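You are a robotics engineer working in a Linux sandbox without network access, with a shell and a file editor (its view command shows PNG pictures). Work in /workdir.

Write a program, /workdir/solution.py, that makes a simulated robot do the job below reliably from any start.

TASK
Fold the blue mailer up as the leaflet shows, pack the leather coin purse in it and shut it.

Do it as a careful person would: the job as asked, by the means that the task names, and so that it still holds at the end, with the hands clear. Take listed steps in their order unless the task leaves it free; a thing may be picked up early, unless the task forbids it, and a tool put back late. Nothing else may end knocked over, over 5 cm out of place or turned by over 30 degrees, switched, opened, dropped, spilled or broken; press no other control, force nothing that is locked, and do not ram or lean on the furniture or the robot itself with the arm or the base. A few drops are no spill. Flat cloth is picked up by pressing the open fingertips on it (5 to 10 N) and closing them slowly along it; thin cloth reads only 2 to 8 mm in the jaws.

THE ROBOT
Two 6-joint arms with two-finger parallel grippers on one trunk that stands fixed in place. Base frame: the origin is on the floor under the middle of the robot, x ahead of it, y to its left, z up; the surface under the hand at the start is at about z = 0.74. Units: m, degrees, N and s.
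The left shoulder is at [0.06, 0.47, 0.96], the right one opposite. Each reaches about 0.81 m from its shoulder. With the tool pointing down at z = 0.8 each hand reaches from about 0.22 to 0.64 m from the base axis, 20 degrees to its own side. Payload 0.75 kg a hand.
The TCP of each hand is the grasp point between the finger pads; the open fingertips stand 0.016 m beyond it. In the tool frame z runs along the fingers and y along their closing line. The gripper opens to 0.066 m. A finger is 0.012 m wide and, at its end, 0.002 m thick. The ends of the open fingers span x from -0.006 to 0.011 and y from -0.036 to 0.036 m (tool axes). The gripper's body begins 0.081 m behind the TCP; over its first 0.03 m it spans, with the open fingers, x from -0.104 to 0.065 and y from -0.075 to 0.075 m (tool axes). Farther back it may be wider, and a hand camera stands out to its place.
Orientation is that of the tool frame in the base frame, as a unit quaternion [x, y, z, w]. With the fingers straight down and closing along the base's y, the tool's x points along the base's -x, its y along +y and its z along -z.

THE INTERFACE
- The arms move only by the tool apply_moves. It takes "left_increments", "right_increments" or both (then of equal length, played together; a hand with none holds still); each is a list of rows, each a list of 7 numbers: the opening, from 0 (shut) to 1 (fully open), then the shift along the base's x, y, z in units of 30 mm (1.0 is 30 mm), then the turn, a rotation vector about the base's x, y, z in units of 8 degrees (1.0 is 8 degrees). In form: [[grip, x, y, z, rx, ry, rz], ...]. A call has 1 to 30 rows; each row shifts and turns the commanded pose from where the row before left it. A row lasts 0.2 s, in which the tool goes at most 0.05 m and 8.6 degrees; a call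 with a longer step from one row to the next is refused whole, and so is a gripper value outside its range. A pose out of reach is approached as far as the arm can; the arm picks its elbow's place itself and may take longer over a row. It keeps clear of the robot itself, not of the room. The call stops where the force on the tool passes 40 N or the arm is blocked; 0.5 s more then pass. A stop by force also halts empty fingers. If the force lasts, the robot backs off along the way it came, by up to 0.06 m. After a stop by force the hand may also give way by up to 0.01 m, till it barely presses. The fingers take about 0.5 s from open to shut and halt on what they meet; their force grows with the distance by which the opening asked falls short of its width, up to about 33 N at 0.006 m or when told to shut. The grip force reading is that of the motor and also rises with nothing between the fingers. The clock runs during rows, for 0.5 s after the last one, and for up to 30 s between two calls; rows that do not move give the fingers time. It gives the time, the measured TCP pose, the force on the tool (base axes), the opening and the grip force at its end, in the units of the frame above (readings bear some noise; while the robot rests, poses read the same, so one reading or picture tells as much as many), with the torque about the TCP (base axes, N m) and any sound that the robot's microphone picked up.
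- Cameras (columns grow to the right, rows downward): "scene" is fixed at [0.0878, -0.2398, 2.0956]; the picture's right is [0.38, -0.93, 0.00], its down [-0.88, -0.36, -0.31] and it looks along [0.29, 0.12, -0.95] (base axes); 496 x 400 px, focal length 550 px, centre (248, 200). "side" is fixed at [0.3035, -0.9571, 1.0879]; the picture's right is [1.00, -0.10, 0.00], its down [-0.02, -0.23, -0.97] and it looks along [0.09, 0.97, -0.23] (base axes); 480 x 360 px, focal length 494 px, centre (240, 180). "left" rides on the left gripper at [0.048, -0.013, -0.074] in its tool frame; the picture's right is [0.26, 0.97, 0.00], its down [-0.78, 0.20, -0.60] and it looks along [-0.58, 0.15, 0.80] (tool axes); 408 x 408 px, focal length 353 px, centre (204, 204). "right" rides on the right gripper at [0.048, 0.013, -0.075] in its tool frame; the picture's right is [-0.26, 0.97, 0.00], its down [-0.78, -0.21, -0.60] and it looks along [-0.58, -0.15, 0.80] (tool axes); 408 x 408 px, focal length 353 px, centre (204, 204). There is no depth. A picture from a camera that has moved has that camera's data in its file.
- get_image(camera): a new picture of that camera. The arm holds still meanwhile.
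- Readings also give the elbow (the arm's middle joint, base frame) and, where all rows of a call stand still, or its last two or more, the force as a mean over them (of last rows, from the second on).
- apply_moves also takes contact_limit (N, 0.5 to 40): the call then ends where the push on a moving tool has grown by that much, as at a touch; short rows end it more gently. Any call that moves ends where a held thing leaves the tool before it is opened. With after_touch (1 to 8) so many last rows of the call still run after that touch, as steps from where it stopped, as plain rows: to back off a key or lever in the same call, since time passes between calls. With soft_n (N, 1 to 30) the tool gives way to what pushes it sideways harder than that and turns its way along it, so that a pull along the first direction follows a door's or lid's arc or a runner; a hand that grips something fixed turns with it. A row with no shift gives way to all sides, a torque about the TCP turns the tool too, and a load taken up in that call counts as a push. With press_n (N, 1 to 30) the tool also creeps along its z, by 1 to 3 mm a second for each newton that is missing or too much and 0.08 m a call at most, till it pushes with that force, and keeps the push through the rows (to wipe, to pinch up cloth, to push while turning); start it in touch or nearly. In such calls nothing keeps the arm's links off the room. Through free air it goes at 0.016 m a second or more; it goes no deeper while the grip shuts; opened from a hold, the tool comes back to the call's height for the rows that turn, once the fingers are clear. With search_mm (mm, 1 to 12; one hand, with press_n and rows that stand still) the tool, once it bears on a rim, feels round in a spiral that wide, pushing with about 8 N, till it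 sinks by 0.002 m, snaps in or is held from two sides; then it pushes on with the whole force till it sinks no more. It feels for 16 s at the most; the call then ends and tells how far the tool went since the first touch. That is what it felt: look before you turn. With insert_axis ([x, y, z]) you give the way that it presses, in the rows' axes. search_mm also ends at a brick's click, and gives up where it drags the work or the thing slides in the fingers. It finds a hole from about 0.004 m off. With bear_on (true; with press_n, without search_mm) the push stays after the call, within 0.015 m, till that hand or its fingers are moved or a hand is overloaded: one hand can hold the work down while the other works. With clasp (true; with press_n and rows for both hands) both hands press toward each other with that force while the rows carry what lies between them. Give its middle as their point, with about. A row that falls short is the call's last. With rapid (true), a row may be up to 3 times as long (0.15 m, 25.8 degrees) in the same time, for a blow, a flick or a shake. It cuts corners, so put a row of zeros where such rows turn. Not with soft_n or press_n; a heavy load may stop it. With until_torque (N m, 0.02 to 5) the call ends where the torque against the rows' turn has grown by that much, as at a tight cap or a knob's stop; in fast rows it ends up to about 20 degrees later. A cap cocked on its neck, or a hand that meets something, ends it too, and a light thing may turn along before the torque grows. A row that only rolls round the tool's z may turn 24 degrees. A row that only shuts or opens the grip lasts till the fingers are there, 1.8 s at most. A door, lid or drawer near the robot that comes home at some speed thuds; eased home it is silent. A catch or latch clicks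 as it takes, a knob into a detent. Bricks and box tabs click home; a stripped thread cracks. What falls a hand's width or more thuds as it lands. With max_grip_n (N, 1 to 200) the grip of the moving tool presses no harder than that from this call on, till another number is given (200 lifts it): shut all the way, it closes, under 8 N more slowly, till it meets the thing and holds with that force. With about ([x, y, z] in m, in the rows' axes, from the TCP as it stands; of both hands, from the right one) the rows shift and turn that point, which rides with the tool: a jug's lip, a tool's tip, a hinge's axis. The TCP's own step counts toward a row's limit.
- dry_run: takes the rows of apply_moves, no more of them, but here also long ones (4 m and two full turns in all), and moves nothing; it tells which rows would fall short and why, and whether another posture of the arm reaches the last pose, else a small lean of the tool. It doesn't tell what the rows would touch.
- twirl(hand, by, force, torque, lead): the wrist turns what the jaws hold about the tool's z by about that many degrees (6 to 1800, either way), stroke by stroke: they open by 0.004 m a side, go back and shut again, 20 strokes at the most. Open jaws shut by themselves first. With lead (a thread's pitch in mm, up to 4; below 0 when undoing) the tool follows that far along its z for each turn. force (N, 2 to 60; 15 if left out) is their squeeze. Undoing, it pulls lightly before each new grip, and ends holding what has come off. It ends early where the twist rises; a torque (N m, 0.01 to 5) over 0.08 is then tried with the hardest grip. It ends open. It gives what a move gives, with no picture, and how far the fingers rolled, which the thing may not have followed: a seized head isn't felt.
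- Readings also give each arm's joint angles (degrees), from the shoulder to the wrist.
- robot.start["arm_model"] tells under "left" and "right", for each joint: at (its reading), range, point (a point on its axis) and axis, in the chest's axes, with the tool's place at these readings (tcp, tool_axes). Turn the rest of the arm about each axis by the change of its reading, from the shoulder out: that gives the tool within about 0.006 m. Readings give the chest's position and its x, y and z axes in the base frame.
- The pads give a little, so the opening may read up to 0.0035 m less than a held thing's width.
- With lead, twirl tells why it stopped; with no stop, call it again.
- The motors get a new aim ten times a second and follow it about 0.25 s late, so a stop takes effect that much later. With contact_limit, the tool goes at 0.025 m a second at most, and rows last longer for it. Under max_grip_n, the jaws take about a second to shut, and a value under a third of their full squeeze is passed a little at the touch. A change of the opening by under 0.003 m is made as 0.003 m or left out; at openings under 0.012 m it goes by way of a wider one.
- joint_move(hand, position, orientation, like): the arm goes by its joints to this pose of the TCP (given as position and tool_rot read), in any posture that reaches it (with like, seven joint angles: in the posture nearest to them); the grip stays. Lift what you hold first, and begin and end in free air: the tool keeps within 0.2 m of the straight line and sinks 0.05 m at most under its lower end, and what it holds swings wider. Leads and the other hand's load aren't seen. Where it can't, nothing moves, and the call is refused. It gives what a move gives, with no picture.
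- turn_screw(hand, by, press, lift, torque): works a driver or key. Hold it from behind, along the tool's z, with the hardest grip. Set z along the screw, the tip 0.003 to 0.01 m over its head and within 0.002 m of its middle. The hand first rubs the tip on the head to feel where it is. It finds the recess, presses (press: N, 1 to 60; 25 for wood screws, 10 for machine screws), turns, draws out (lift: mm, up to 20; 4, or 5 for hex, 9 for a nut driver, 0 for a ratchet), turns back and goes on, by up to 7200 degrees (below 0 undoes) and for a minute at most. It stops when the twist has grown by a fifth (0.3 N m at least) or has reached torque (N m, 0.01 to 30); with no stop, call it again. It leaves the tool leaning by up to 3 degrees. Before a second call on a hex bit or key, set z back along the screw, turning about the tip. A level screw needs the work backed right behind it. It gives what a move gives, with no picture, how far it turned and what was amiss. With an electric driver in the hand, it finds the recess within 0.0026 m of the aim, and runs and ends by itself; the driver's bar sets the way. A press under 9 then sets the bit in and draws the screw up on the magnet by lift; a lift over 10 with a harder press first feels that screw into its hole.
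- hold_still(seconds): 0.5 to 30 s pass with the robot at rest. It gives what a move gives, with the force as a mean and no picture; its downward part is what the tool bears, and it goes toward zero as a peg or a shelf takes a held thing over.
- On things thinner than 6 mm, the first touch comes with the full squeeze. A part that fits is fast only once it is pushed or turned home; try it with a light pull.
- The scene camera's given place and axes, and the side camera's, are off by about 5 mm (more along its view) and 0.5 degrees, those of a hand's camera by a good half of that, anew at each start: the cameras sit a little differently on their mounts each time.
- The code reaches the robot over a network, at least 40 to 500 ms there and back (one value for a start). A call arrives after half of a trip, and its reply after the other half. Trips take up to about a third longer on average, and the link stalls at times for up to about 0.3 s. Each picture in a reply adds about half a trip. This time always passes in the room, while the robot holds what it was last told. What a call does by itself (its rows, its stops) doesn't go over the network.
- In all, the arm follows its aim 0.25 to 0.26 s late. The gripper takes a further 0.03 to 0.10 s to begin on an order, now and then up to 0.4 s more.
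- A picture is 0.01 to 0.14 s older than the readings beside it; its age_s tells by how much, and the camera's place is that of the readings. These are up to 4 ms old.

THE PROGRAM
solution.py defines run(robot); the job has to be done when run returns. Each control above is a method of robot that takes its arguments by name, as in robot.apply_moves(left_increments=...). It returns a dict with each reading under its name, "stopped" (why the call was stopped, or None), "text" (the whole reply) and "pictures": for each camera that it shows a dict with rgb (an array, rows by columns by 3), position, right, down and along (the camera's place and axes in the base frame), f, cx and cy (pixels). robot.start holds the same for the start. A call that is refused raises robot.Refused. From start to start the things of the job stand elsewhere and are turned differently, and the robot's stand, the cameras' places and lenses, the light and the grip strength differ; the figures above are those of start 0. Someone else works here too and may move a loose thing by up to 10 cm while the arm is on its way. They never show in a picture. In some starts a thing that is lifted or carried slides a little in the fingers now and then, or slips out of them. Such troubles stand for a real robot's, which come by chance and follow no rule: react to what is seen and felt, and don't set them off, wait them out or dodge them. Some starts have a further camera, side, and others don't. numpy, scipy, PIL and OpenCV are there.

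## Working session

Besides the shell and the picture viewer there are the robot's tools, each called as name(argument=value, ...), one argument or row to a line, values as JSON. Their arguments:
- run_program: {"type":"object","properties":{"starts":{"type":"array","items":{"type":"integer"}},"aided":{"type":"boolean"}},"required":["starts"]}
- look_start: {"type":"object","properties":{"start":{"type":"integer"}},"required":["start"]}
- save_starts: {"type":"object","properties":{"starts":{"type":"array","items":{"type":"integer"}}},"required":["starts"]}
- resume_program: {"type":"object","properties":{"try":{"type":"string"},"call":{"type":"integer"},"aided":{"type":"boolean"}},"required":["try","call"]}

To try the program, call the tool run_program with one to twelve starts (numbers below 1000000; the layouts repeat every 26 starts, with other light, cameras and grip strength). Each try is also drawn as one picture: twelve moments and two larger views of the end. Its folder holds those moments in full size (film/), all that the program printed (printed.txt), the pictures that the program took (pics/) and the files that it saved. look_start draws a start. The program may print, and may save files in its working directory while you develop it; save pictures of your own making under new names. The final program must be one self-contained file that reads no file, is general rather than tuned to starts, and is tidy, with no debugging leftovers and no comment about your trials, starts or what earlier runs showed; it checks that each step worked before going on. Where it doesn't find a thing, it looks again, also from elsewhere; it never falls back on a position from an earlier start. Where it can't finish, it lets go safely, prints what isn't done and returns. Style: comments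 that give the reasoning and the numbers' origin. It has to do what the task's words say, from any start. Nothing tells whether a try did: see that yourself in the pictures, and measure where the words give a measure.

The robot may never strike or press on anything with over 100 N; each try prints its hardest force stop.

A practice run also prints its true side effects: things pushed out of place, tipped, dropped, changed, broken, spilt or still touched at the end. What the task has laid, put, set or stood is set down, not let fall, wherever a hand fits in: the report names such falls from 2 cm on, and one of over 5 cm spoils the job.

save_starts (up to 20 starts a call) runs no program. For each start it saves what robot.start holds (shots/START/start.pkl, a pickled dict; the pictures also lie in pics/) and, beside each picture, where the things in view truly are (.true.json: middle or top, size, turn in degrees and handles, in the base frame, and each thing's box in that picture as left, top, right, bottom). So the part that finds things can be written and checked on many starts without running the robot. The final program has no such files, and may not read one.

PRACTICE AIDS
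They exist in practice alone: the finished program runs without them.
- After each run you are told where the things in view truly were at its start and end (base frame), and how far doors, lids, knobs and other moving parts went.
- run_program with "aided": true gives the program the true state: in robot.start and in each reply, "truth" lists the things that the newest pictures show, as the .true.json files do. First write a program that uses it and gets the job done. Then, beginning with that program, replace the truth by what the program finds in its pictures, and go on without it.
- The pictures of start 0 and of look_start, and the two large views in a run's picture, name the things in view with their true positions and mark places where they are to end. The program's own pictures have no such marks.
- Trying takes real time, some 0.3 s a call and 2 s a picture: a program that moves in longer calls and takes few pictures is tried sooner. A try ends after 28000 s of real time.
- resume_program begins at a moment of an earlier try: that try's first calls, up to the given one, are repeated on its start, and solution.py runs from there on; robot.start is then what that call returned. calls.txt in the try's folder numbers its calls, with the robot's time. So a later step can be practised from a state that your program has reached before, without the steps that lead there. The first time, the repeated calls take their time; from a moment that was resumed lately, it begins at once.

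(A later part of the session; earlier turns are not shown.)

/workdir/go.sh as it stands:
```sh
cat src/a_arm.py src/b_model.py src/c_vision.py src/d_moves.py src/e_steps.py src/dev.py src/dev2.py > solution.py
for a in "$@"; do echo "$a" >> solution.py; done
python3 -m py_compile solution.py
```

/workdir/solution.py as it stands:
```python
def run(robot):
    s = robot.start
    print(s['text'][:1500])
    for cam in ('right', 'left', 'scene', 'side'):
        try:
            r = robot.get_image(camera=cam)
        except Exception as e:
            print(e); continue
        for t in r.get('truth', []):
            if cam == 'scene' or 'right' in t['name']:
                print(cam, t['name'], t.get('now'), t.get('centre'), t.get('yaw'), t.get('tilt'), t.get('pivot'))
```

View /workdir/v/a.png

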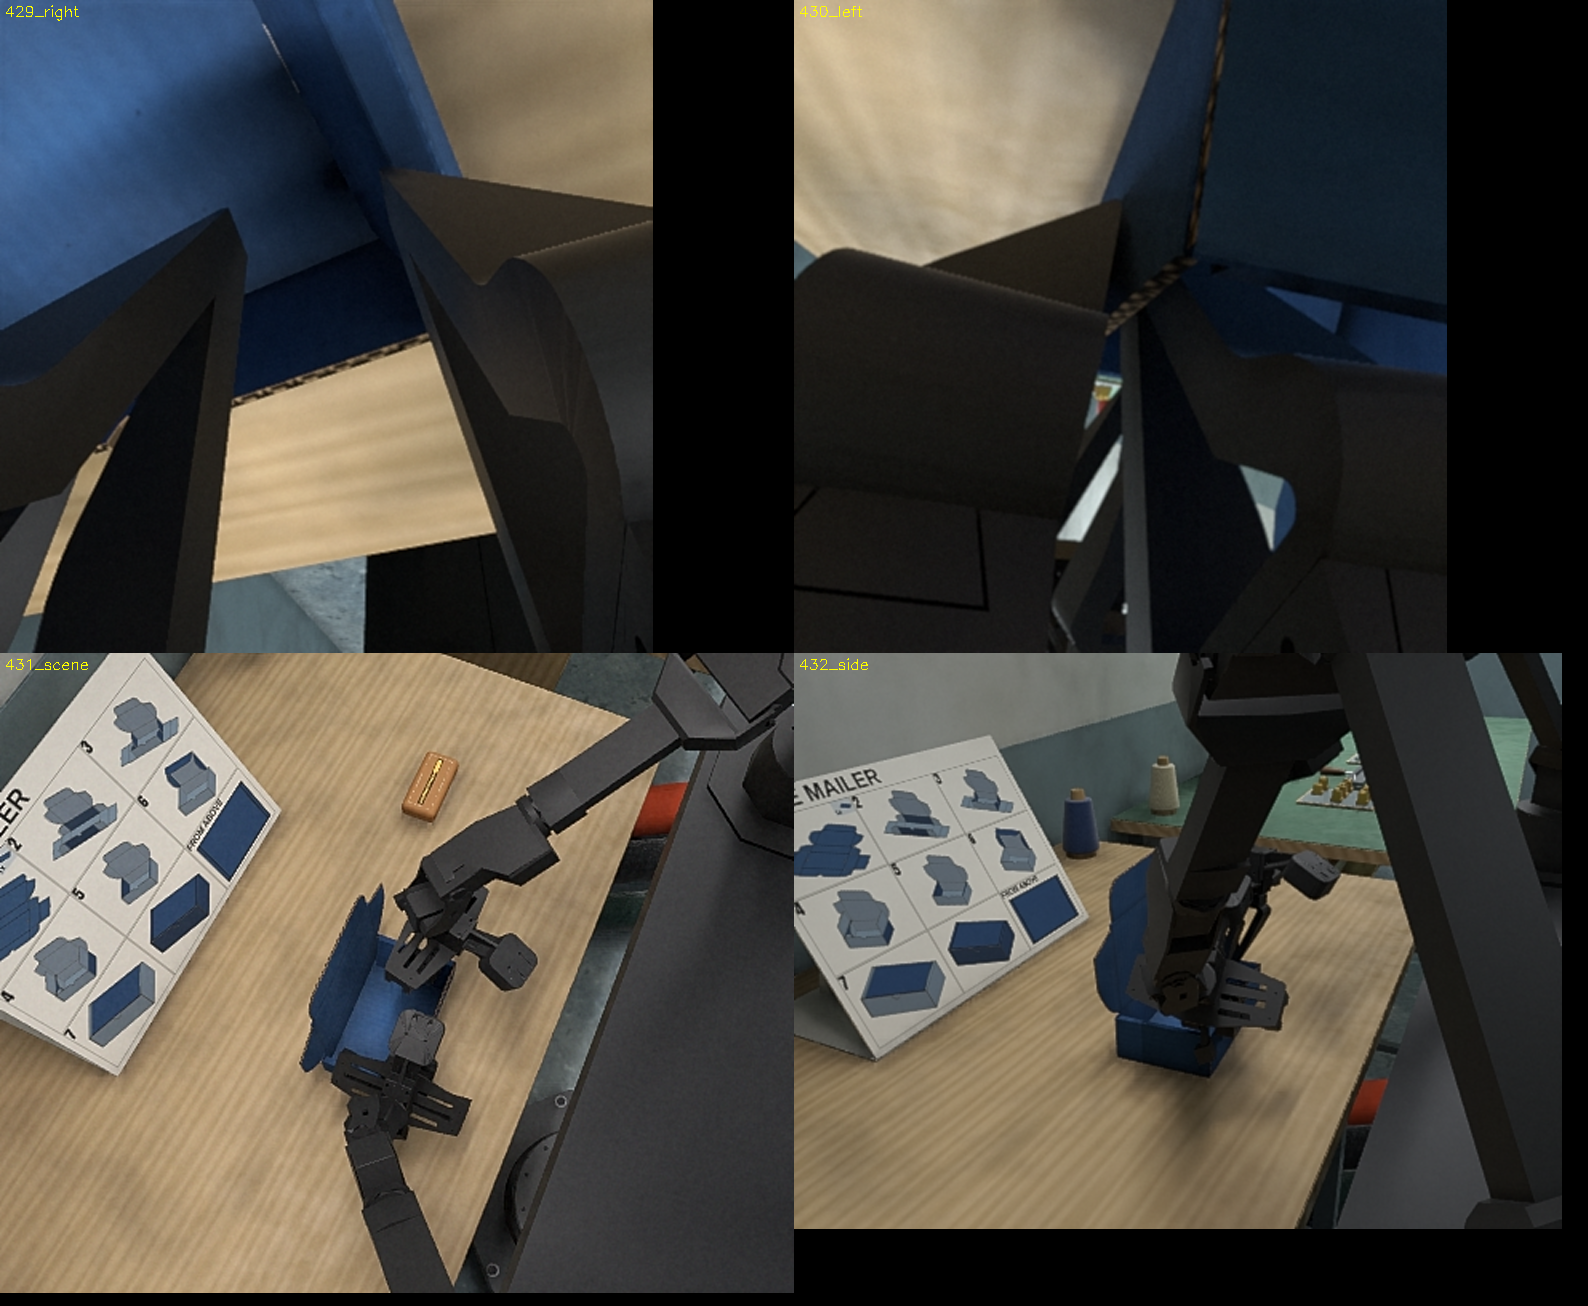

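```bash
cd /workdir; cat > probe.py <<'EOF'
def run(robot):
    s = robot.start
    print([l for l in s['text'].split('\n') if l.startswith(('right_pos', 'right_tool', 'right_wrist', 'right_width'))])
    T = {}
    for cam in ('right', 'left', 'side'):
        r = robot.get_image(camera=cam)
        for t in r.get('truth', []):
            if 'right' in t['name'] and 'wall' in t['name']:
                T[t['name'][12:]] = (t.get('now'), t.get('pivot'))
    print(T)
EOF
cp probe.py solution.py
```

```text
(no output)
```

resume_program(
  try="073_start2621",
  call=375,
  aided=true,
)

```text
start 2621: the program ran to its end; ended at 849 s after 3 calls; force stops 0; side effects: pk mailer front is still touched; picture: runs/075_start2621/film.png
truly, at the start (base frame, m): blue mailer middle [0.407, 0.065, 0.741], turned -110.0 degrees; leather coin purse middle [0.43, -0.26, 0.752], turned -58.0 degrees; blue mailer inside top [0.411, 0.064, 0.742], turned -110.0 degrees; blue mailer right inner wall middle [0.351, -0.089, 0.741], turned to 0.0 degrees (shut 90.0, open 0.0); blue mailer right wall top middle [0.36, -0.064, 0.741], turned to -0.0 degrees (shut 90.0, open 0.0); blue mailer right outer wall middle [0.369, -0.039, 0.741], turned to -0.0 degrees (shut 90.0, open 0.0); blue mailer front wall middle [0.337, 0.091, 0.741], turned to 0.0 degrees (shut 90.0, open 0.0); blue mailer right front ear middle [0.302, -0.01, 0.741], turned to -0.0 degrees (shut 90.0, open 0.0); blue mailer right back ear middle [0.44, -0.06, 0.741], turned to 0.0 degrees (shut 90.0, open 0.0); blue mailer left front ear middle [0.374, 0.19, 0.741], turned to -0.0 degrees (shut 90.0, open 0.0); blue mailer right lid wing middle [0.516, -0.074, 0.741], turned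 to 0.0 degrees (shut 90.0, open 0.0); blue mailer left outer wall middle [0.444, 0.17, 0.741], turned to -0.0 degrees (shut 90.0, open 0.0); blue mailer left wall top middle [0.453, 0.195, 0.741], turned to -0.0 degrees (shut 90.0, open 0.0); blue mailer back wall middle [0.477, 0.04, 0.741], turned to -0.0 degrees (shut 90.0, open 0.0); blue mailer left inner wall middle [0.462, 0.219, 0.741], turned to 0.0 degrees (shut 90.0, open 0.0); blue mailer left back ear middle [0.512, 0.14, 0.741], turned to 0.0 degrees (shut 90.0, open 0.0)
truly, at the end (base frame, m): blue mailer middle [0.411, -0.004, 0.741], turned -88.0 degrees; leather coin purse middle [0.504, -0.339, 0.752], turned -88.0 degrees; blue mailer inside top [0.415, -0.003, 0.743], turned -88.0 degrees; blue mailer front wall middle [0.359, -0.005, 0.765], turned to 89.3 degrees (shut 90.0, open 0.0); blue mailer left front ear middle [0.378, 0.08, 0.764], turned to 89.4 degrees (shut 90.0, open 0.0); blue mailer left wall top middle [0.408, 0.081, 0.789], turned to 94.8 degrees (shut 90.0, open 0.0); blue mailer left outer wall middle [0.408, 0.084, 0.765], turned to 89.4 degrees (shut 90.0, open 0.0); blue mailer right wall top middle [0.415, -0.12, 0.781], turned to 56.4 degrees (shut 90.0, open 0.0); blue mailer right inner wall middle [0.414, -0.098, 0.793], turned to 48.2 degrees (shut 90.0, open 0.0); blue mailer back wall middle [0.463, -0.002, 0.765], turned to 88.4 degrees (shut 90.0, open 0.0); blue mailer right lid wing middle [0.47, -0.096, 0.84], turned to 0.2 degrees (shut 90.0, open 0.0); blue mailer right outer wall middle [0.415, -0.106, 0.76], turned to 50.7 degrees (shut 90.0, open 0.0); blue mailer right front ear middle [0.384, -0.089, 0.764], turned to 88.0 degrees (shut 90.0, open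 0.0); blue mailer lid middle [0.467, -0.002, 0.839], turned to -2.0 degrees (shut 90.0, open 0.0); blue mailer left lid wing middle [0.463, 0.093, 0.84], turned to 1.3 degrees (shut 90.0, open 0.0); blue mailer right back ear middle [0.444, -0.087, 0.764], turned to 88.8 degrees (shut 90.0, open 0.0)
truly, parts that move: blue mailer right inner wall turns from 90 (shut) to 0 (open) degrees: 0 at the start, 0 to 85.7 on the way, 48.2 at the end; blue mailer right wall top turns from 90 (shut) to 0 (open) degrees: -0 at the start, -0.1 to 101.1 on the way, 56.4 at the end; blue mailer right outer wall turns from 90 (shut) to 0 (open) degrees: -0 at the start, -0.1 to 90.6 on the way, 50.7 at the end; blue mailer front wall turns from 90 (shut) to 0 (open) degrees: 0 at the start, 0 to 144.2 on the way, 89.3 at the end; blue mailer right front ear turns from 90 (shut) to 0 (open) degrees: -0 at the start, -12.4 to 147.8 on the way, 88 at the end; blue mailer right back ear turns from 90 (shut) to 0 (open) degrees: 0 at the start, -9.6 to 154.5 on the way, 88.8 at the end; blue mailer left front ear turns from 90 (shut) to 0 (open) degrees: -0 at the start, -12.4 to 153.3 on the way, 89.4 at the end; blue mailer right lid wing turns from 90 (shut) to 0 (open) degrees: 0 at the start, 0 to 0.2 on the way, 0.2 at the end
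['right_position: [0.3957, -0.1889, 0.8499]', 'right_tool_rot: [0.98, -0.092, -0.017, -0.175]', 'right_wrist_force: [-8.4, -6.2, 2.6]', 'right_width: 0.0557']
{'right wall top': (56.4, [0.415, -0.121, 0.778]), 'right inner wall': (48.2, [0.415, -0.119, 0.784]), 'right outer wall': (50.7, [0.414, -0.091, 0.741])}
```

resume_program(
  try="073_start2621",
  call=376,
  aided=true,
)

```text
start 2621: the program ran to its end; ended at 853 s after 3 calls; force stops 0; side effects: pk mailer front is still touched; pk mailer right roll is still touched; picture: runs/076_start2621/film.png
truly, at the start (base frame, m): blue mailer middle [0.407, 0.065, 0.741], turned -110.0 degrees; leather coin purse middle [0.43, -0.26, 0.752], turned -58.0 degrees; blue mailer inside top [0.411, 0.064, 0.742], turned -110.0 degrees; blue mailer right inner wall middle [0.351, -0.089, 0.741], turned to 0.0 degrees (shut 90.0, open 0.0); blue mailer right wall top middle [0.36, -0.064, 0.741], turned to -0.0 degrees (shut 90.0, open 0.0); blue mailer right outer wall middle [0.369, -0.039, 0.741], turned to -0.0 degrees (shut 90.0, open 0.0); blue mailer front wall middle [0.337, 0.091, 0.741], turned to 0.0 degrees (shut 90.0, open 0.0); blue mailer right front ear middle [0.302, -0.01, 0.741], turned to -0.0 degrees (shut 90.0, open 0.0); blue mailer right back ear middle [0.44, -0.06, 0.741], turned to 0.0 degrees (shut 90.0, open 0.0); blue mailer left front ear middle [0.374, 0.19, 0.741], turned to -0.0 degrees (shut 90.0, open 0.0); blue mailer right lid wing middle [0.516, -0.074, 0.741], turned to 0.0 degrees (shut 90.0, open 0.0); blue mailer left outer wall middle [0.444, 0.17, 0.741], turned to -0.0 degrees (shut 90.0, open 0.0); blue mailer left wall top middle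 [0.453, 0.195, 0.741], turned to -0.0 degrees (shut 90.0, open 0.0); blue mailer back wall middle [0.477, 0.04, 0.741], turned to -0.0 degrees (shut 90.0, open 0.0); blue mailer left inner wall middle [0.462, 0.219, 0.741], turned to 0.0 degrees (shut 90.0, open 0.0); blue mailer left back ear middle [0.512, 0.14, 0.741], turned to 0.0 degrees (shut 90.0, open 0.0)
truly, at the end (base frame, m): blue mailer middle [0.411, -0.003, 0.741], turned -88.0 degrees; leather coin purse middle [0.504, -0.339, 0.752], turned -88.0 degrees; blue mailer inside top [0.415, -0.003, 0.742], turned -88.0 degrees; blue mailer right wall top middle [0.414, -0.087, 0.789], turned to 83.6 degrees (shut 90.0, open 0.0); blue mailer front wall middle [0.36, -0.005, 0.765], turned to 89.3 degrees (shut 90.0, open 0.0); blue mailer right inner wall middle [0.413, -0.065, 0.777], turned to 37.9 degrees (shut 90.0, open 0.0); blue mailer left front ear middle [0.378, 0.08, 0.764], turned to 89.4 degrees (shut 90.0, open 0.0); blue mailer right outer wall middle [0.414, -0.09, 0.765], turned to 90.8 degrees (shut 90.0, open 0.0); blue mailer left inner wall middle [0.408, 0.078, 0.765], turned to 84.3 degrees (shut 90.0, open 0.0); blue mailer left wall top middle [0.408, 0.081, 0.789], turned to 94.8 degrees (shut 90.0, open 0.0); blue mailer left outer wall middle [0.408, 0.084, 0.765], turned to 89.4 degrees (shut 90.0, open 0.0); blue mailer right back ear middle [0.444, -0.084, 0.764], turned to 95.2 degrees (shut 90.0, open 0.0); blue mailer right lid wing middle [0.47, -0.096, 0.84], turned to 0.2 degrees (shut 90.0, open 0.0); blue mailer lid middle [0.467, -0.001, 0.839], turned to -1.9 degrees (shut 90.0, open 0.0); blue mailer back wall middle [0.463, -0.001, 0.765], turned to 88.4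 degrees (shut 90.0, open 0.0); blue mailer left lid wing middle [0.463, 0.093, 0.84], turned to 1.2 degrees (shut 90.0, open 0.0)
truly, parts that move: blue mailer right inner wall turns from 90 (shut) to 0 (open) degrees: 0 at the start, 0 to 48.2 on the way, 37.9 at the end; blue mailer right wall top turns from 90 (shut) to 0 (open) degrees: -0 at the start, -0 to 83.6 on the way, 83.6 at the end; blue mailer right outer wall turns from 90 (shut) to 0 (open) degrees: -0 at the start, -0 to 90.8 on the way, 90.8 at the end; blue mailer front wall turns from 90 (shut) to 0 (open) degrees: 0 at the start, 0 to 89.3 on the way, 89.3 at the end; blue mailer right front ear turns from 90 (shut) to 0 (open) degrees: -0 at the start, -0 to 93.2 on the way, 93.2 at the end; blue mailer right back ear turns from 90 (shut) to 0 (open) degrees: 0 at the start, 0 to 95.2 on the way, 95.2 at the end; blue mailer left front ear turns from 90 (shut) to 0 (open) degrees: -0 at the start, -0 to 89.4 on the way, 89.4 at the end; blue mailer right lid wing turns from 90 (shut) to 0 (open) degrees: 0 at the start, 0 to 0.2 on the way, 0.2 at the end
['right_position: [0.3966, -0.0791, 0.8209]', 'right_tool_rot: [0.956, -0.091, -0.021, -0.277]', 'right_wrist_force: [-13.4, -12.8, 17.7]', 'right_width: 0.0446']
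{'right wall top': (83.5, [0.414, -0.09, 0.789]), 'right inner wall': (37.9, [0.414, -0.084, 0.789]), 'right outer wall': (90.7, [0.414, -0.09, 0.741])}
```

```bash
cd /workdir; for r in runs/073_*; do echo $r $(wc -l < $r/calls.txt) $(tail -1 $r/calls.txt | cut -d' ' -f2) $(awk '{c=$4=="get_image"?"g":($4=="joint_move"?"j":($4=="hold_still"?"H":"m")); printf "%s",c}' $r/calls.txt | awk '{n=split($0,a,"H"); s=""; for(i=1;i<=n;i++) s=s" "length(a[i]); print s}'); done; cat gr.py
```

```text
runs/073_start2600 469 1023.2 99 51 17 16 8 20 8 132 19 18 18 39 12
runs/073_start2603 502 1168.1 129 51 17 16 8 20 8 135 19 18 18 39 12
runs/073_start2605 492 1040.3 117 50 17 16 8 20 8 138 19 18 18 39 12
runs/073_start2607 509 1169.2 139 51 17 16 8 20 8 132 19 18 18 39 12
runs/073_start2609 587 1372.8 115 51 17 16 8 20 8 234 19 18 18 39 12
runs/073_start2611 491 1093.2 114 51 17 16 8 20 8 139 19 18 18 39 12
runs/073_start2613 505 1110.3 116 51 17 16 8 20 8 151 19 18 18 39 12
runs/073_start2615 501 1077.0 115 51 17 16 8 20 8 135 19 18 31 39 12
runs/073_start2617 498 1102.2 115 51 17 16 8 20 8 132 19 18 31 39 12
runs/073_start2618 511 1210.7 139 50 17 16 8 20 8 135 19 18 18 39 12
runs/073_start2620 487 1044.8 114 51 17 16 8 20 8 135 19 18 18 39 12
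runs/073_start2621 426 943.3 115 50 17 16 8 20 8 185
import pickle,sys,glob,re
def load(name):
    L=[]
    with open(name,'rb') as f:
        while True:
            try: L.append(pickle.load(f))
            except EOFError: return L
for d in sorted(sum([glob.glob('runs/'+a) for a in sys.argv[1:]],[])):
    try: txt=open(d+'/out.txt').read()
    except: continue
    ns=[(int(m[1]),m[2]) for m in re.finditer(r'^(\d+) light (.)',txt,re.M)]
    if not ns: continue
    L={e[0]:e for e in load(d+'/log.pkl')[1:]}
    for n,h in ns:
        h={'l':'left','r':'right'}[h]
        s=d[5:]+' '+h[0]
        for k in range(n-2,n+3):
            _,name,kw,r=L[k]
            rows=kw.get(h+'_increments')
            s+=' | %d: ask %.1f x%d w%.1f g%.0f t%.1f'%(k,rows[-1][0]*66,len(rows),r[h+'_width']*1000,r[h+'_grasp_force'],r['time_s']-L[k-1][3].get('time_s',0))
        print(s)
```

```bash
cd /workdir; sh go.sh "UNTIL=12" "RESCUE=False"; cat sm.py
```

```text
import sys,re
for r in sys.argv[1:]:
    L=open(f'runs/{r}/out.txt').read().split('\n');out=[];k=None
    for i,l in enumerate(L):
        w=l.split(' ')
        if len(w)<2: continue
        if w[1]=='=====': out.append(f'\n{w[0]}#{w[2]}' if 0 else f'#{w[2]}@{w[0]}')
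        elif w[1]=='RESCUE': out.append('R('+w[0]+':'+re.sub(r'^\d+ look (\[.*?\]) ','',L[i-1]).split('|')[0].strip()+')')
        elif w[1] in('MISHAP','FAILED','REFUSED'): out.append(l[:90])
        elif w[1]=='hold': out.append('h')
        elif 'click' in l: out.append('click')
        elif 'Error' in l: out.append(l)
    print(r,' '.join(out),[l for l in L if '=====' in l][-1].split()[-1],'\n')
```

run_program(
  starts=[2621,2609,2613],
  aided=true,
)

```text
start 2621: the program ran to its end; ended at 882 s after 383 calls; force stops 1, the hardest at 40 N; side effects: none; picture: runs/077_start2621/film.png
truly, at the start (base frame, m): blue mailer middle [0.407, 0.065, 0.741], turned -110.0 degrees; leather coin purse middle [0.43, -0.26, 0.752], turned -58.0 degrees; blue mailer inside top [0.411, 0.064, 0.742], turned -110.0 degrees; blue mailer right inner wall middle [0.351, -0.089, 0.741], turned to 0.0 degrees (shut 90.0, open 0.0); blue mailer right wall top middle [0.36, -0.064, 0.741], turned to -0.0 degrees (shut 90.0, open 0.0); blue mailer right outer wall middle [0.369, -0.039, 0.741], turned to -0.0 degrees (shut 90.0, open 0.0); blue mailer front wall middle [0.337, 0.091, 0.741], turned to 0.0 degrees (shut 90.0, open 0.0); blue mailer right front ear middle [0.302, -0.01, 0.741], turned to -0.0 degrees (shut 90.0, open 0.0); blue mailer right back ear middle [0.44, -0.06, 0.741], turned to 0.0 degrees (shut 90.0, open 0.0); blue mailer left front ear middle [0.374, 0.19, 0.741], turned to -0.0 degrees (shut 90.0, open 0.0); blue mailer right lid wing middle [0.516, -0.074, 0.741], turned to 0.0 degrees (shut 90.0, open 0.0); blue mailer left outer wall middle [0.444, 0.17, 0.741], turned to -0.0 degrees (shut 90.0, open 0.0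); blue mailer left wall top middle [0.453, 0.195, 0.741], turned to -0.0 degrees (shut 90.0, open 0.0); blue mailer back wall middle [0.477, 0.04, 0.741], turned to -0.0 degrees (shut 90.0, open 0.0); blue mailer left inner wall middle [0.462, 0.219, 0.741], turned to 0.0 degrees (shut 90.0, open 0.0); blue mailer left back ear middle [0.512, 0.14, 0.741], turned to 0.0 degrees (shut 90.0, open 0.0)
truly, at the end (base frame, m): blue mailer middle [0.407, -0.006, 0.741], turned -88.0 degrees; leather coin purse middle [0.502, -0.338, 0.752], turned -90.0 degrees; blue mailer inside top [0.411, -0.006, 0.742], turned -88.0 degrees; blue mailer left lid wing middle [0.455, 0.091, 0.84], turned to 1.2 degrees (shut 90.0, open 0.0); blue mailer right lid wing middle [0.463, -0.098, 0.84], turned to 0.0 degrees (shut 90.0, open 0.0); blue mailer left wall top middle [0.404, 0.079, 0.789], turned to 92.5 degrees (shut 90.0, open 0.0); blue mailer right wall top middle [0.411, -0.09, 0.789], turned to 86.7 degrees (shut 90.0, open 0.0); blue mailer left outer wall middle [0.404, 0.082, 0.765], turned to 89.4 degrees (shut 90.0, open 0.0); blue mailer left front ear middle [0.375, 0.077, 0.764], turned to 89.4 degrees (shut 90.0, open 0.0); blue mailer left inner wall middle [0.404, 0.075, 0.765], turned to 86.6 degrees (shut 90.0, open 0.0); blue mailer left back ear middle [0.433, 0.08, 0.763], turned to 89.4 degrees (shut 90.0, open 0.0); blue mailer right outer wall middle [0.411, -0.093, 0.765], turned to 89.4 degrees (shut 90.0, open 0.0); blue mailer right front ear middle [0.381, -0.091, 0.764], turned to 89.4 degrees (shut 90.0, open 0.0); blue mailer right inner wall middle [0.41, -0.087, 0.766], turned to 92.4 degrees (shut 90.0, open 0.0); blue mailer right back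 ear middle [0.44, -0.089, 0.763], turned to 89.4 degrees (shut 90.0, open 0.0); blue mailer tuck flap middle [0.461, -0.004, 0.909], turned to -0.0 degrees (shut 90.0, open 0.0)
truly, parts that move: blue mailer right inner wall turns from 90 (shut) to 0 (open) degrees: 0 at the start, 0 to 108.5 on the way, 92.4 at the end; blue mailer right wall top turns from 90 (shut) to 0 (open) degrees: -0 at the start, -0.1 to 101 on the way, 86.7 at the end; blue mailer right outer wall turns from 90 (shut) to 0 (open) degrees: -0 at the start, -0.1 to 90.6 on the way, 89.4 at the end; blue mailer front wall turns from 90 (shut) to 0 (open) degrees: 0 at the start, 0 to 144.2 on the way, 89.3 at the end; blue mailer right front ear turns from 90 (shut) to 0 (open) degrees: -0 at the start, -12.3 to 152.3 on the way, 89.4 at the end; blue mailer right back ear turns from 90 (shut) to 0 (open) degrees: 0 at the start, -9.6 to 149.8 on the way, 89.4 at the end; blue mailer left front ear turns from 90 (shut) to 0 (open) degrees: -0 at the start, -12.3 to 153.5 on the way, 89.4 at the end; blue mailer right lid wing turns from 90 (shut) to 0 (open) degrees: 0 at the start, -1 to 2.6 on the way, 0 at the end
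While getting the left wall rolled and locked: the move was stopped in row 5 (left hand): the force on the tool passed its limit at 40 N (the readings are from after the stop); the commanded pose is now the measured one

start 2609: the program ran to its end; ended at 901 s after 372 calls; force stops 0; side effects: none; picture: runs/077_start2609/film.png
truly, at the start (base frame, m): blue mailer middle [0.394, 0.106, 0.741], turned -79.0 degrees; leather coin purse middle [0.502, -0.195, 0.752], turned -26.0 degrees; blue mailer inside top [0.398, 0.106, 0.742], turned -79.0 degrees; blue mailer left outer wall middle [0.373, 0.215, 0.741], turned to -0.0 degrees (shut 90.0, open 0.0); blue mailer left wall top middle [0.368, 0.241, 0.741], turned to -0.0 degrees (shut 90.0, open 0.0); blue mailer left front ear middle [0.302, 0.196, 0.741], turned to -0.0 degrees (shut 90.0, open 0.0); blue mailer left inner wall middle [0.363, 0.266, 0.741], turned to 0.0 degrees (shut 90.0, open 0.0); blue mailer left back ear middle [0.446, 0.224, 0.741], turned to 0.0 degrees (shut 90.0, open 0.0); blue mailer front wall middle [0.321, 0.091, 0.741], turned to 0.0 degrees (shut 90.0, open 0.0); blue mailer back wall middle [0.468, 0.12, 0.741], turned to -0.0 degrees (shut 90.0, open 0.0); blue mailer left lid wing middle [0.524, 0.227, 0.741], turned to 0.0 degrees (shut 90.0, open 0.0); blue mailer right front ear middle [0.343, -0.013, 0.741], turned to -0.0 degrees (shut 90.0, open 0.0); blue mailer lid middle [0.54, 0.134, 0.741], turned to -0.0 degrees (shut 90.0, open 0.0); blue mailer right wall top middle [0.421, -0.029, 0.741], turned to 0.0 degrees (shut 90.0, open 0.0); blue mailer right inner wall middle [0.426, -0.055, 0.741], turned to 0.0 degrees (shut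 90.0, open 0.0); blue mailer right outer wall middle [0.416, -0.003, 0.741], turned to -0.0 degrees (shut 90.0, open 0.0)
truly, at the end (base frame, m): blue mailer middle [0.415, 0.002, 0.741], turned -86.0 degrees; leather coin purse middle [0.496, -0.339, 0.752], turned -89.0 degrees; blue mailer inside top [0.419, 0.003, 0.742], turned -86.0 degrees; blue mailer left lid wing middle [0.462, 0.1, 0.84], turned to 0.6 degrees (shut 90.0, open 0.0); blue mailer right lid wing middle [0.474, -0.088, 0.84], turned to 0.0 degrees (shut 90.0, open 0.0); blue mailer left wall top middle [0.41, 0.087, 0.789], turned to 94.6 degrees (shut 90.0, open 0.0); blue mailer right wall top middle [0.421, -0.082, 0.789], turned to 86.0 degrees (shut 90.0, open 0.0); blue mailer left outer wall middle [0.41, 0.089, 0.765], turned to 89.4 degrees (shut 90.0, open 0.0); blue mailer right outer wall middle [0.421, -0.085, 0.765], turned to 89.4 degrees (shut 90.0, open 0.0); blue mailer right front ear middle [0.391, -0.084, 0.764], turned to 89.4 degrees (shut 90.0, open 0.0); blue mailer left inner wall middle [0.41, 0.083, 0.765], turned to 84.6 degrees (shut 90.0, open 0.0); blue mailer left front ear middle [0.38, 0.085, 0.764], turned to 89.4 degrees (shut 90.0, open 0.0); blue mailer left back ear middle [0.439, 0.088, 0.764], turned to 89.4 degrees (shut 90.0, open 0.0); blue mailer right inner wall middle [0.42, -0.079, 0.766], turned to 93.1 degrees (shut 90.0, open 0.0); blue mailer right back ear middle [0.45, -0.08, 0.764], turned to 89.4 degrees (shut 90.0, open 0.0); blue mailer tuck flap middle [0.47, 0.006, 0.909], turned to 0.0 degrees (shut 90.0, open 0.0)
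truly, parts that move: blue mailer left outer wall turns from 90 (shut) to 0 (open) degrees: -0 at the start, -0 to 90.5 on the way, 89.4 at the end; blue mailer left wall top turns from 90 (shut) to 0 (open) degrees: -0 at the start, -0.4 to 101 on the way, 94.6 at the end; blue mailer left front ear turns from 90 (shut) to 0 (open) degrees: -0 at the start, -17.6 to 142.2 on the way, 89.4 at the end; blue mailer left inner wall turns from 90 (shut) to 0 (open) degrees: 0 at the start, -1.6 to 109.5 on the way, 84.6 at the end; blue mailer left back ear turns from 90 (shut) to 0 (open) degrees: 0 at the start, -11.3 to 151.3 on the way, 89.4 at the end; blue mailer front wall turns from 90 (shut) to 0 (open) degrees: 0 at the start, 0 to 146.1 on the way, 89 at the end; blue mailer back wall turns from 90 (shut) to 0 (open) degrees: -0 at the start, -0 to 90 on the way, 89.3 at the end; blue mailer left lid wing turns from 90 (shut) to 0 (open) degrees: 0 at the start, 0 to 4 on the way, 0.6 at the end

start 2613: the program ran to its end; ended at 952 s after 438 calls; force stops 0; side effects: none; picture: runs/077_start2613/film.png
truly, at the start (base frame, m): blue mailer middle [0.418, 0.1, 0.741], turned -73.0 degrees; leather coin purse middle [0.492, -0.118, 0.752], turned 21.0 degrees; blue mailer inside top [0.422, 0.101, 0.742], turned -73.0 degrees; blue mailer left front ear middle [0.316, 0.18, 0.741], turned to -0.0 degrees (shut 90.0, open 0.0); blue mailer left outer wall middle [0.385, 0.206, 0.741], turned to -0.0 degrees (shut 90.0, open 0.0); blue mailer left wall top middle [0.377, 0.231, 0.741], turned to -0.0 degrees (shut 90.0, open 0.0); blue mailer front wall middle [0.346, 0.078, 0.741], turned to 0.0 degrees (shut 90.0, open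 0.0); blue mailer left inner wall middle [0.37, 0.256, 0.741], turned to 0.0 degrees (shut 90.0, open 0.0); blue mailer left back ear middle [0.457, 0.223, 0.741], turned to 0.0 degrees (shut 90.0, open 0.0); blue mailer right front ear middle [0.379, -0.023, 0.741], turned to -0.0 degrees (shut 90.0, open 0.0); blue mailer back wall middle [0.49, 0.122, 0.741], turned to -0.0 degrees (shut 90.0, open 0.0); blue mailer right wall top middle [0.458, -0.032, 0.741], turned to -0.0 degrees (shut 90.0, open 0.0); blue mailer right inner wall middle [0.466, -0.057, 0.741], turned to 0.0 degrees (shut 90.0, open 0.0); blue mailer right outer wall middle [0.45, -0.006, 0.741], turned to -0.0 degrees (shut 90.0, open 0.0); blue mailer left lid wing middle [0.534, 0.234, 0.741], turned to 0.0 degrees (shut 90.0, open 0.0); blue mailer lid middle [0.56, 0.143, 0.741], turned to -0.0 degrees (shut 90.0, open 0.0)
truly, at the end (base frame, m): blue mailer middle [0.395, -0.009, 0.741], turned -87.0 degrees; leather coin purse middle [0.494, -0.347, 0.752], turned 87.0 degrees; blue mailer inside top [0.399, -0.009, 0.742], turned -87.0 degrees; blue mailer left lid wing middle [0.443, 0.088, 0.84], turned to 0.1 degrees (shut 90.0, open 0.0); blue mailer right lid wing middle [0.454, -0.1, 0.84], turned to -0.2 degrees (shut 90.0, open 0.0); blue mailer right wall top middle [0.4, -0.094, 0.789], turned to 90.4 degrees (shut 90.0, open 0.0); blue mailer left wall top middle [0.391, 0.075, 0.789], turned to 85.9 degrees (shut 90.0, open 0.0); blue mailer right outer wall middle [0.4, -0.096, 0.765], turned to 89.4 degrees (shut 90.0, open 0.0); blue mailer right front ear middle [0.371, -0.095, 0.764], turned to 89.4 degrees (shut 90.0, open 0.0); blue mailer left outer wall middle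 [0.39, 0.078, 0.765], turned to 89.4 degrees (shut 90.0, open 0.0); blue mailer right inner wall middle [0.4, -0.09, 0.766], turned to 88.8 degrees (shut 90.0, open 0.0); blue mailer left inner wall middle [0.391, 0.072, 0.766], turned to 93.2 degrees (shut 90.0, open 0.0); blue mailer left back ear middle [0.42, 0.077, 0.764], turned to 89.4 degrees (shut 90.0, open 0.0); blue mailer left front ear middle [0.361, 0.073, 0.764], turned to 89.4 degrees (shut 90.0, open 0.0); blue mailer right back ear middle [0.43, -0.092, 0.764], turned to 89.4 degrees (shut 90.0, open 0.0); blue mailer tuck flap middle [0.45, -0.006, 0.909], turned to -0.0 degrees (shut 90.0, open 0.0)
truly, parts that move: blue mailer left front ear turns from 90 (shut) to 0 (open) degrees: -0 at the start, -12 to 141.6 on the way, 89.4 at the end; blue mailer left outer wall turns from 90 (shut) to 0 (open) degrees: -0 at the start, -0 to 90.5 on the way, 89.4 at the end; blue mailer left wall top turns from 90 (shut) to 0 (open) degrees: -0 at the start, -0.2 to 99.9 on the way, 85.9 at the end; blue mailer front wall turns from 90 (shut) to 0 (open) degrees: 0 at the start, 0 to 144 on the way, 89 at the end; blue mailer left inner wall turns from 90 (shut) to 0 (open) degrees: 0 at the start, -1.5 to 110.1 on the way, 93.2 at the end; blue mailer left back ear turns from 90 (shut) to 0 (open) degrees: 0 at the start, -9.3 to 146 on the way, 89.4 at the end; blue mailer right front ear turns from 90 (shut) to 0 (open) degrees: -0 at the start, -12 to 145.6 on the way, 89.4 at the end; blue mailer back wall turns from 90 (shut) to 0 (open) degrees: -0 at the start, -0 to 90.1 on the way, 90 at the end
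```

```bash
cd /workdir; python3 sm.py 077_start2621 077_start2609 077_start2613; sed -n '/===== 10/,$p' runs/077_start2621/out.txt | cut -c1-200
```

```text
077_start2621 #0@53 #1@72 h #2@106 h #3@123 h #4@156 h #5@176 h #6@192 h #7@222 h #8@252 h #9@278 h #10@304 h click 320 MISHAP the move was stopped in row 5 (left hand): the force on the tool passed its lim h #11@351 h click #END@383 t=874 

077_start2609 #0@52 #1@72 h #2@115 h #3@132 h #4@166 h #5@186 h #6@202 h #7@232 h #8@262 h #9@288 h #10@314 h click #11@343 h click #END@372 t=895 

077_start2613 #0@53 #1@73 h #2@107 h #3@124 h #4@157 h #5@177 h #6@193 h #7@223 h #8@253 h #9@279 h #10@305 h h h h click #11@403 h click #END@438 t=948 

304 ===== 10 the left wall rolled and locked t=723
308 hold r at [57.8 52.4 62.6] err [ 1.8 -2.3  0. ] F [-9. 12.  5.] w1.4 g22 back=88 lid=-7 | 407 -6 -91.4 1
310 look [0.3 0.2 0.2]  |  2.8s
312 over l at [-68.7 -17.1  49.2] err [-1.2  0.9 -0.8] F [-11.  -9.   6.] w45.1 g0 back=90 LFE=90 LI=12 LO=90 LT=65 | 407 -8 -90.5 1
313 down l at [-67.7 -16.2  43.3] err [-0.7  1.8  0.8] F [-11. -11.   6.] w42.0 g0 back=92 LI=14 LT=77 lid=-10 | 408 -9 -89.8 1
314 down l at [-69.3 -15.4  30.7] err [1.2 2.6 3.2] F [-13. -10.   6.] w33.6 g1 LI=23 LT=101 | 409 -10 -89.5 1
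315 TEXT ['stopped in row 2 (left hand): the held thing left the tool; the commanded pose is now the measured one']
316 down l at [-76.1 -19.2  21.8] err [-2.1 -1.2 -1.7] F [5. 3. 6.] w25.9 g1 LI=55 RW=2 | 409 -11 -89.1 
317 low l at [-74.9 -15.5  15.5] err [ 2.1 -1.5  0.5] F [ -9. -11.   5.] w21.6 g0 back=90 LBE=89 LI=61 LO=89 LT=99 | 409 -11 -89.2 
319 light l at [-80.5 -15.5  16.1] err [ 2.5 -1.5  1.1] F [1. 1. 1.] w7.4 g6 LI=109 LT=72 | 409 -11 -89.5 
320 TEXT ['heard: click', 'stopped in row 5 (left hand): the force on the tool passed its limit at 40 N (the readings are from after the stop); the commanded pose is now the measured one']
320 MISHAP the move was stopped in row 5 (left hand): the force on the tool passed its limit at 40 N (the readings are from after the stop); the commanded pose is now the measured one 
330 look [ 0.3 -0.7 -0. ]  | back=88? front=88? LI=92 LT=87 lid=-1? RW=0 9.4s
334 hold r at [55.6 51.1 61.5] err [-0.4 -1.9 -1.3] F [-1. -3. 18.] w1.7 g22 back=92 lid=-3 | 409 -12 -89.3 
336 look [ 0.1 -0.3  0.1]  |  3.5s
338 pressed l at [-83.2 -13.8  49.7] err [-0.2  0.2  0.7] F [-3. -2. 21.] w2.6 g0 LI=90 LT=89 | 409 -12 -89.2 
341 pressed l at [-83.9 -14.2  49.8] err [-0.9 -0.2  0.8] F [ 4.  4. 30.] w2.6 g0 LI=87 LT=92 | 409 -13 -89.2 
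348 look [ 0.1 -0.6  0.1]  |  2.4s
351 look [ 0.2 -0.4  0.1]  |  2.2s
351 ===== 11 the right wall rolled and locked t=818
355 hold l at [-30.1 -51.4  28.5] err [ 0.9 -0.2 -0.5] F [-4. -3. 16.] w1.9 g21  | 409 -13 -88.8 
357 look [ 0.4 -0.7  0. ]  |  2.9s
359 over r at [ 69.3 -16.7  49.7] err [ 1.8  1.3 -0.3] F [10. -7.  7.] w45.1 g1 RI=9 RO=90 RT=66 | 409 -13 -88.8 
360 down r at [ 69.1 -15.4  43.6] err [2.1 2.6 1.1] F [ 13. -10.   6.] w42.7 g1 RI=10 RT=79 | 410 -13 -88.8 
361 down r at [ 72.8 -13.6  31.1] err [2.3 4.4 3.6] F [10. -6.  9.] w32.4 g4 RBE=91 RI=23 RT=101 | 410 -12 -88.7 
362 TEXT ['stopped in row 2 (right hand): the held thing left the tool; the commanded pose is now the measured one']
363 down r at [ 75.2 -18.   23.2] err [ 1.2  0.  -0.3] F [3. 1. 7.] w24.7 g1 RI=49 | 408 -11 -89.2 
364 low r at [ 75.6 -16.6  15.9] err [-1.4 -2.6  0.9] F [ 6. -6.  5.] w22.3 g1 RI=58 | 408 -10 -89.0 
366 light r at [ 80.7 -16.2  17. ] err [-2.3 -2.2  2. ] F [-7.  4. -7.] w7.4 g6 RBE=90 RI=108 RT=72 | 408 -10 -88.9 
367 TEXT ['heard: click']
367 slid r at [ 81.2 -18.6   2.1] err [-1.8 -4.6 -3.9] F [-3. -0. 15.] w7.7 g8 RI=93 RT=88 | 407 -10 -89.1 
371 pressed r at [ 83.9 -14.9  49.2] err [ 0.9 -0.9  0.2] F [-9.  9. 27.] w2.9 g0  | 407 -9 -88.9 
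380 look [ 0.8  0.2 -0. ]  | lid=-1? 6.7s
383 look [ 1.  -0.2 -0. ]  |  1.8s
383 ===== END t=874
```

```bash
cd /workdir; sed -n '/===== 10/,$p' runs/077_start2613/out.txt | cut -c1-200
```

```text
305 ===== 10 the left wall rolled and locked t=696
309 hold l at [-30.  -51.2  28.9] err [ 1.  -0.  -0.1] F [-7. -6.  5.] w1.9 g33 front=89 | 425 -0 -89.3 
311 look [0.3 0.2 0. ]  |  1.7s
318 look [ 0.4  0.6 -0.1]  | back=77? front=87? 2.3s
322 hold r at [59.1 55.4 63. ] err [3.1 0.1 0.6] F [-7. 14.  7.] w1.2 g33 back=84 lid=-6 | 399 -5 -88.5 1
324 look [-0.1  0.8 -0.2] RO+4 |  3.7s
326 over l at [-68.5 -18.6  50. ] err [-1.  -0.6 -0. ] F [-9. -7.  5.] w44.6 g0 front=85 LBE=89 LFE=89 LI=10 LO=88 LT=68 RT=41? | 398 -7 -88.0 1
327 down l at [-66.6 -17.5  42.8] err [0.4 0.5 0.3] F [-11.  -8.   2.] w41.8 g0 LI=11 LO=90 LT=80 | 398 -7 -87.9 1
328 down l at [-68.4 -16.   29.9] err [2.1 2.  2.4] F [-9. -6.  4.] w33.2 g1 back=86 LBE=91 LI=27 LT=99 RT=37 | 399 -8 -87.5 1
329 down l at [-71.8 -17.   27.1] err [2.2 1.  3.6] F [-11.  -8.   6.] w24.2 g1 LI=45 lid=-8 | 399 -8 -87.2 1
330 low l at [-72.7 -15.   18.5] err [ 4.3 -1.   3.5] F [-10.  -8.   6.] w19.8 g2 LI=59 | 399 -8 -87.2 1
332 light l at [-79.9 -14.9  19.3] err [ 3.1 -0.9  4.3] F [ 8.  3. -5.] w6.8 g28 LI=107 LT=73 | 398 -7 -88.0 2
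333 slid l at [-79.5 -14.9  18.2] err [ 3.5 -0.9 12.2] F [-2. -5. 29.] w6.8 g29  | 398 -7 -88.1 2
338 look [ 0.1  0.8 -0.3] LFE-3 RO+5 |  4.3s
340 pressed l at [-82.6 -14.4  50. ] err [ 0.4 -0.4  1. ] F [ 1.  2. 26.] w2.5 g0 front=87? LI=102 | 396 -7 -87.6 2
343 pressed l at [-82.7 -15.   49.6] err [ 0.3 -1.   0.6] F [12.  8. 34.] w3.1 g1  | 396 -7 -87.4 2
350 look [ 0.6  0.2 -0.1]  | lid=-2? 5.2s
353 look [ 0.7  0.3 -0.1]  |  2.1s
357 hold r at [57.3 51.5 60.1] err [ 1.3 -2.3 -2.6] F [-10.  14.   5.] w1.2 g33 back=89 LBE=87 LI=62 LO=52? LT=53? lid=-4 | 396 -8 -85.4 
359 look [ 0.1  1.5 -0.1] LO+37 |  3.6s
361 pressed l at [-83.3 -14.8  48.1] err [-0.3 -0.8 -0.9] F [11.  7. 23.] w4.0 g1 LFE=83 LI=66 LO=50 LT=54 | 395 -10 -85.3 
364 pressed l at [-82.3 -16.   48.2] err [ 0.7 -2.  -0.9] F [ 5.  3. 28.] w4.0 g1  | 394 -10 -85.2 
371 look [ 0.3  1.3 -0.1] LFE+3 | back=84? LI=62 LO=48 lid=-3? 4.3s
374 look [ 0.2  1.1 -0.1] LFE+3 |  1.9s
378 hold r at [59.3 51.4 62.9] err [ 3.3 -2.8  0.2] F [-8. 14.  8.] w1.2 g33 back=88 LT=52? lid=-4 | 390 -12 -85.1 
380 look [-0.   1.2 -0.1] LFE+3 |  3.0s
382 over l at [-69.2 -18.4  47.5] err [-1.7 -0.4 -2.5] F [-9. -6.  4.] w45.0 g0 back=90 front=85 LBE=89 LFE=89 LO=84 LT=48 lid=-6 | 391 -14 -84.7 
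383 down l at [-67.3 -18.5  41.9] err [-0.3 -0.5 -0.6] F [-10.  -7.   3.] w42.2 g1 LO=87 | 390 -14 -84.5 
384 down l at [-69.8 -17.2  27.6] err [0.7 0.8 0.1] F [-12.  -7.   4.] w33.5 g0 LI=70 LT=64 | 390 -14 -84.4 
385 down l at [-72.7 -18.1  23.3] err [ 1.3 -0.1 -0.2] F [-11.  -8.   4.] w26.7 g0 LI=79 LT=72 | 391 -15 -84.1 
386 low l at [-75.4 -14.6  15. ] err [ 1.6 -0.6 -0. ] F [-11.  -8.   4.] w20.8 g0 LI=87 LT=77 | 391 -15 -84.2 
388 light l at [-79.4 -14.4  15.3] err [ 3.6 -0.4  0.3] F [16.  8. -1.] w7.4 g6 LI=110 LO=90 LT=70 | 390 -14 -84.5 
389 TEXT ['heard: click']
389 slid l at [-79.5 -14.9   7.6] err [ 3.5 -0.9  1.6] F [ 3. -1. 18.] w7.7 g10 front=88 LI=94 LT=86 | 390 -14 -84.6 
393 pressed l at [-83.9 -12.9  48.6] err [-0.9  1.1 -0.4] F [-2. -3. 23.] w2.8 g0  | 390 -14 -84.6 
400 look [ 1.1  0.5 -0.4]  | lid=-2? 3.4s
403 look [ 1.1  0.9 -0.4]  |  2.2s
403 ===== 11 the right wall rolled and locked t=877
407 hold l at [-29.1 -50.9  26.1] err [ 1.9  0.3 -2.9] F [3. 1. 9.] w1.5 g33  | 395 -8 -85.8 
409 look [ 2.4  1.1 -0.7] LW+3 |  1.5s
411 over r at [ 70.1 -16.3  50.1] err [2.6 1.7 0.1] F [ 13. -10.   8.] w45.3 g1 RFE=90 RI=7 RO=90 RT=67 | 395 -7 -85.7 
412 down r at [ 69.8 -14.3  43.5] err [2.8 3.7 1. ] F [12. -9.  5.] w42.8 g1 RI=9 RT=81 | 396 -7 -85.3 
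413 down r at [ 73.7 -12.6  30.7] err [3.2 5.4 3.2] F [15. -9. 10.] w31.3 g4 RBE=91 RI=26 RT=101 | 396 -6 -85.0 
414 TEXT ['stopped in row 2 (right hand): the held thing left the tool; the commanded pose is now the measured one']
415 down r at [ 74.6 -17.2  23.8] err [0.6 0.8 0.3] F [10. -8.  5.] w24.2 g1 RI=50 | 394 -3 -85.2 
416 low r at [ 74.  -16.   16.6] err [-3.  -2.   1.6] F [  8. -11.  10.] w20.1 g3 RI=57 | 394 -3 -85.1 
418 light r at [ 80.1 -16.1  17.7] err [-2.9 -2.1  2.7] F [-9.  6. -5.] w6.8 g27 RI=108 RT=72 | 394 -3 -85.3 
419 slid r at [ 80.  -15.6  17.6] err [-3.  -1.6 11.6] F [ 5. -7. 34.] w6.8 g26 RI=106 RT=74 | 393 -2 -85.2 
425 look [ 2.5  0.6 -0.8] lid-3 RFE-3 | RI=99 RT=80 6.6s
427 TEXT ['heard: click']
427 pressed r at [ 83.1 -14.4  49.9] err [ 0.1 -0.4  0.9] F [-8.  9. 26.] w2.8 g0 RI=89 RT=90 | 392 -2 -85.5 
435 look [ 1.5  0.8 -0.3] RFE-3 | front=89? 2.2s
438 look [ 1.   0.5 -0.3]  |  1.0s
438 ===== END t=948
```

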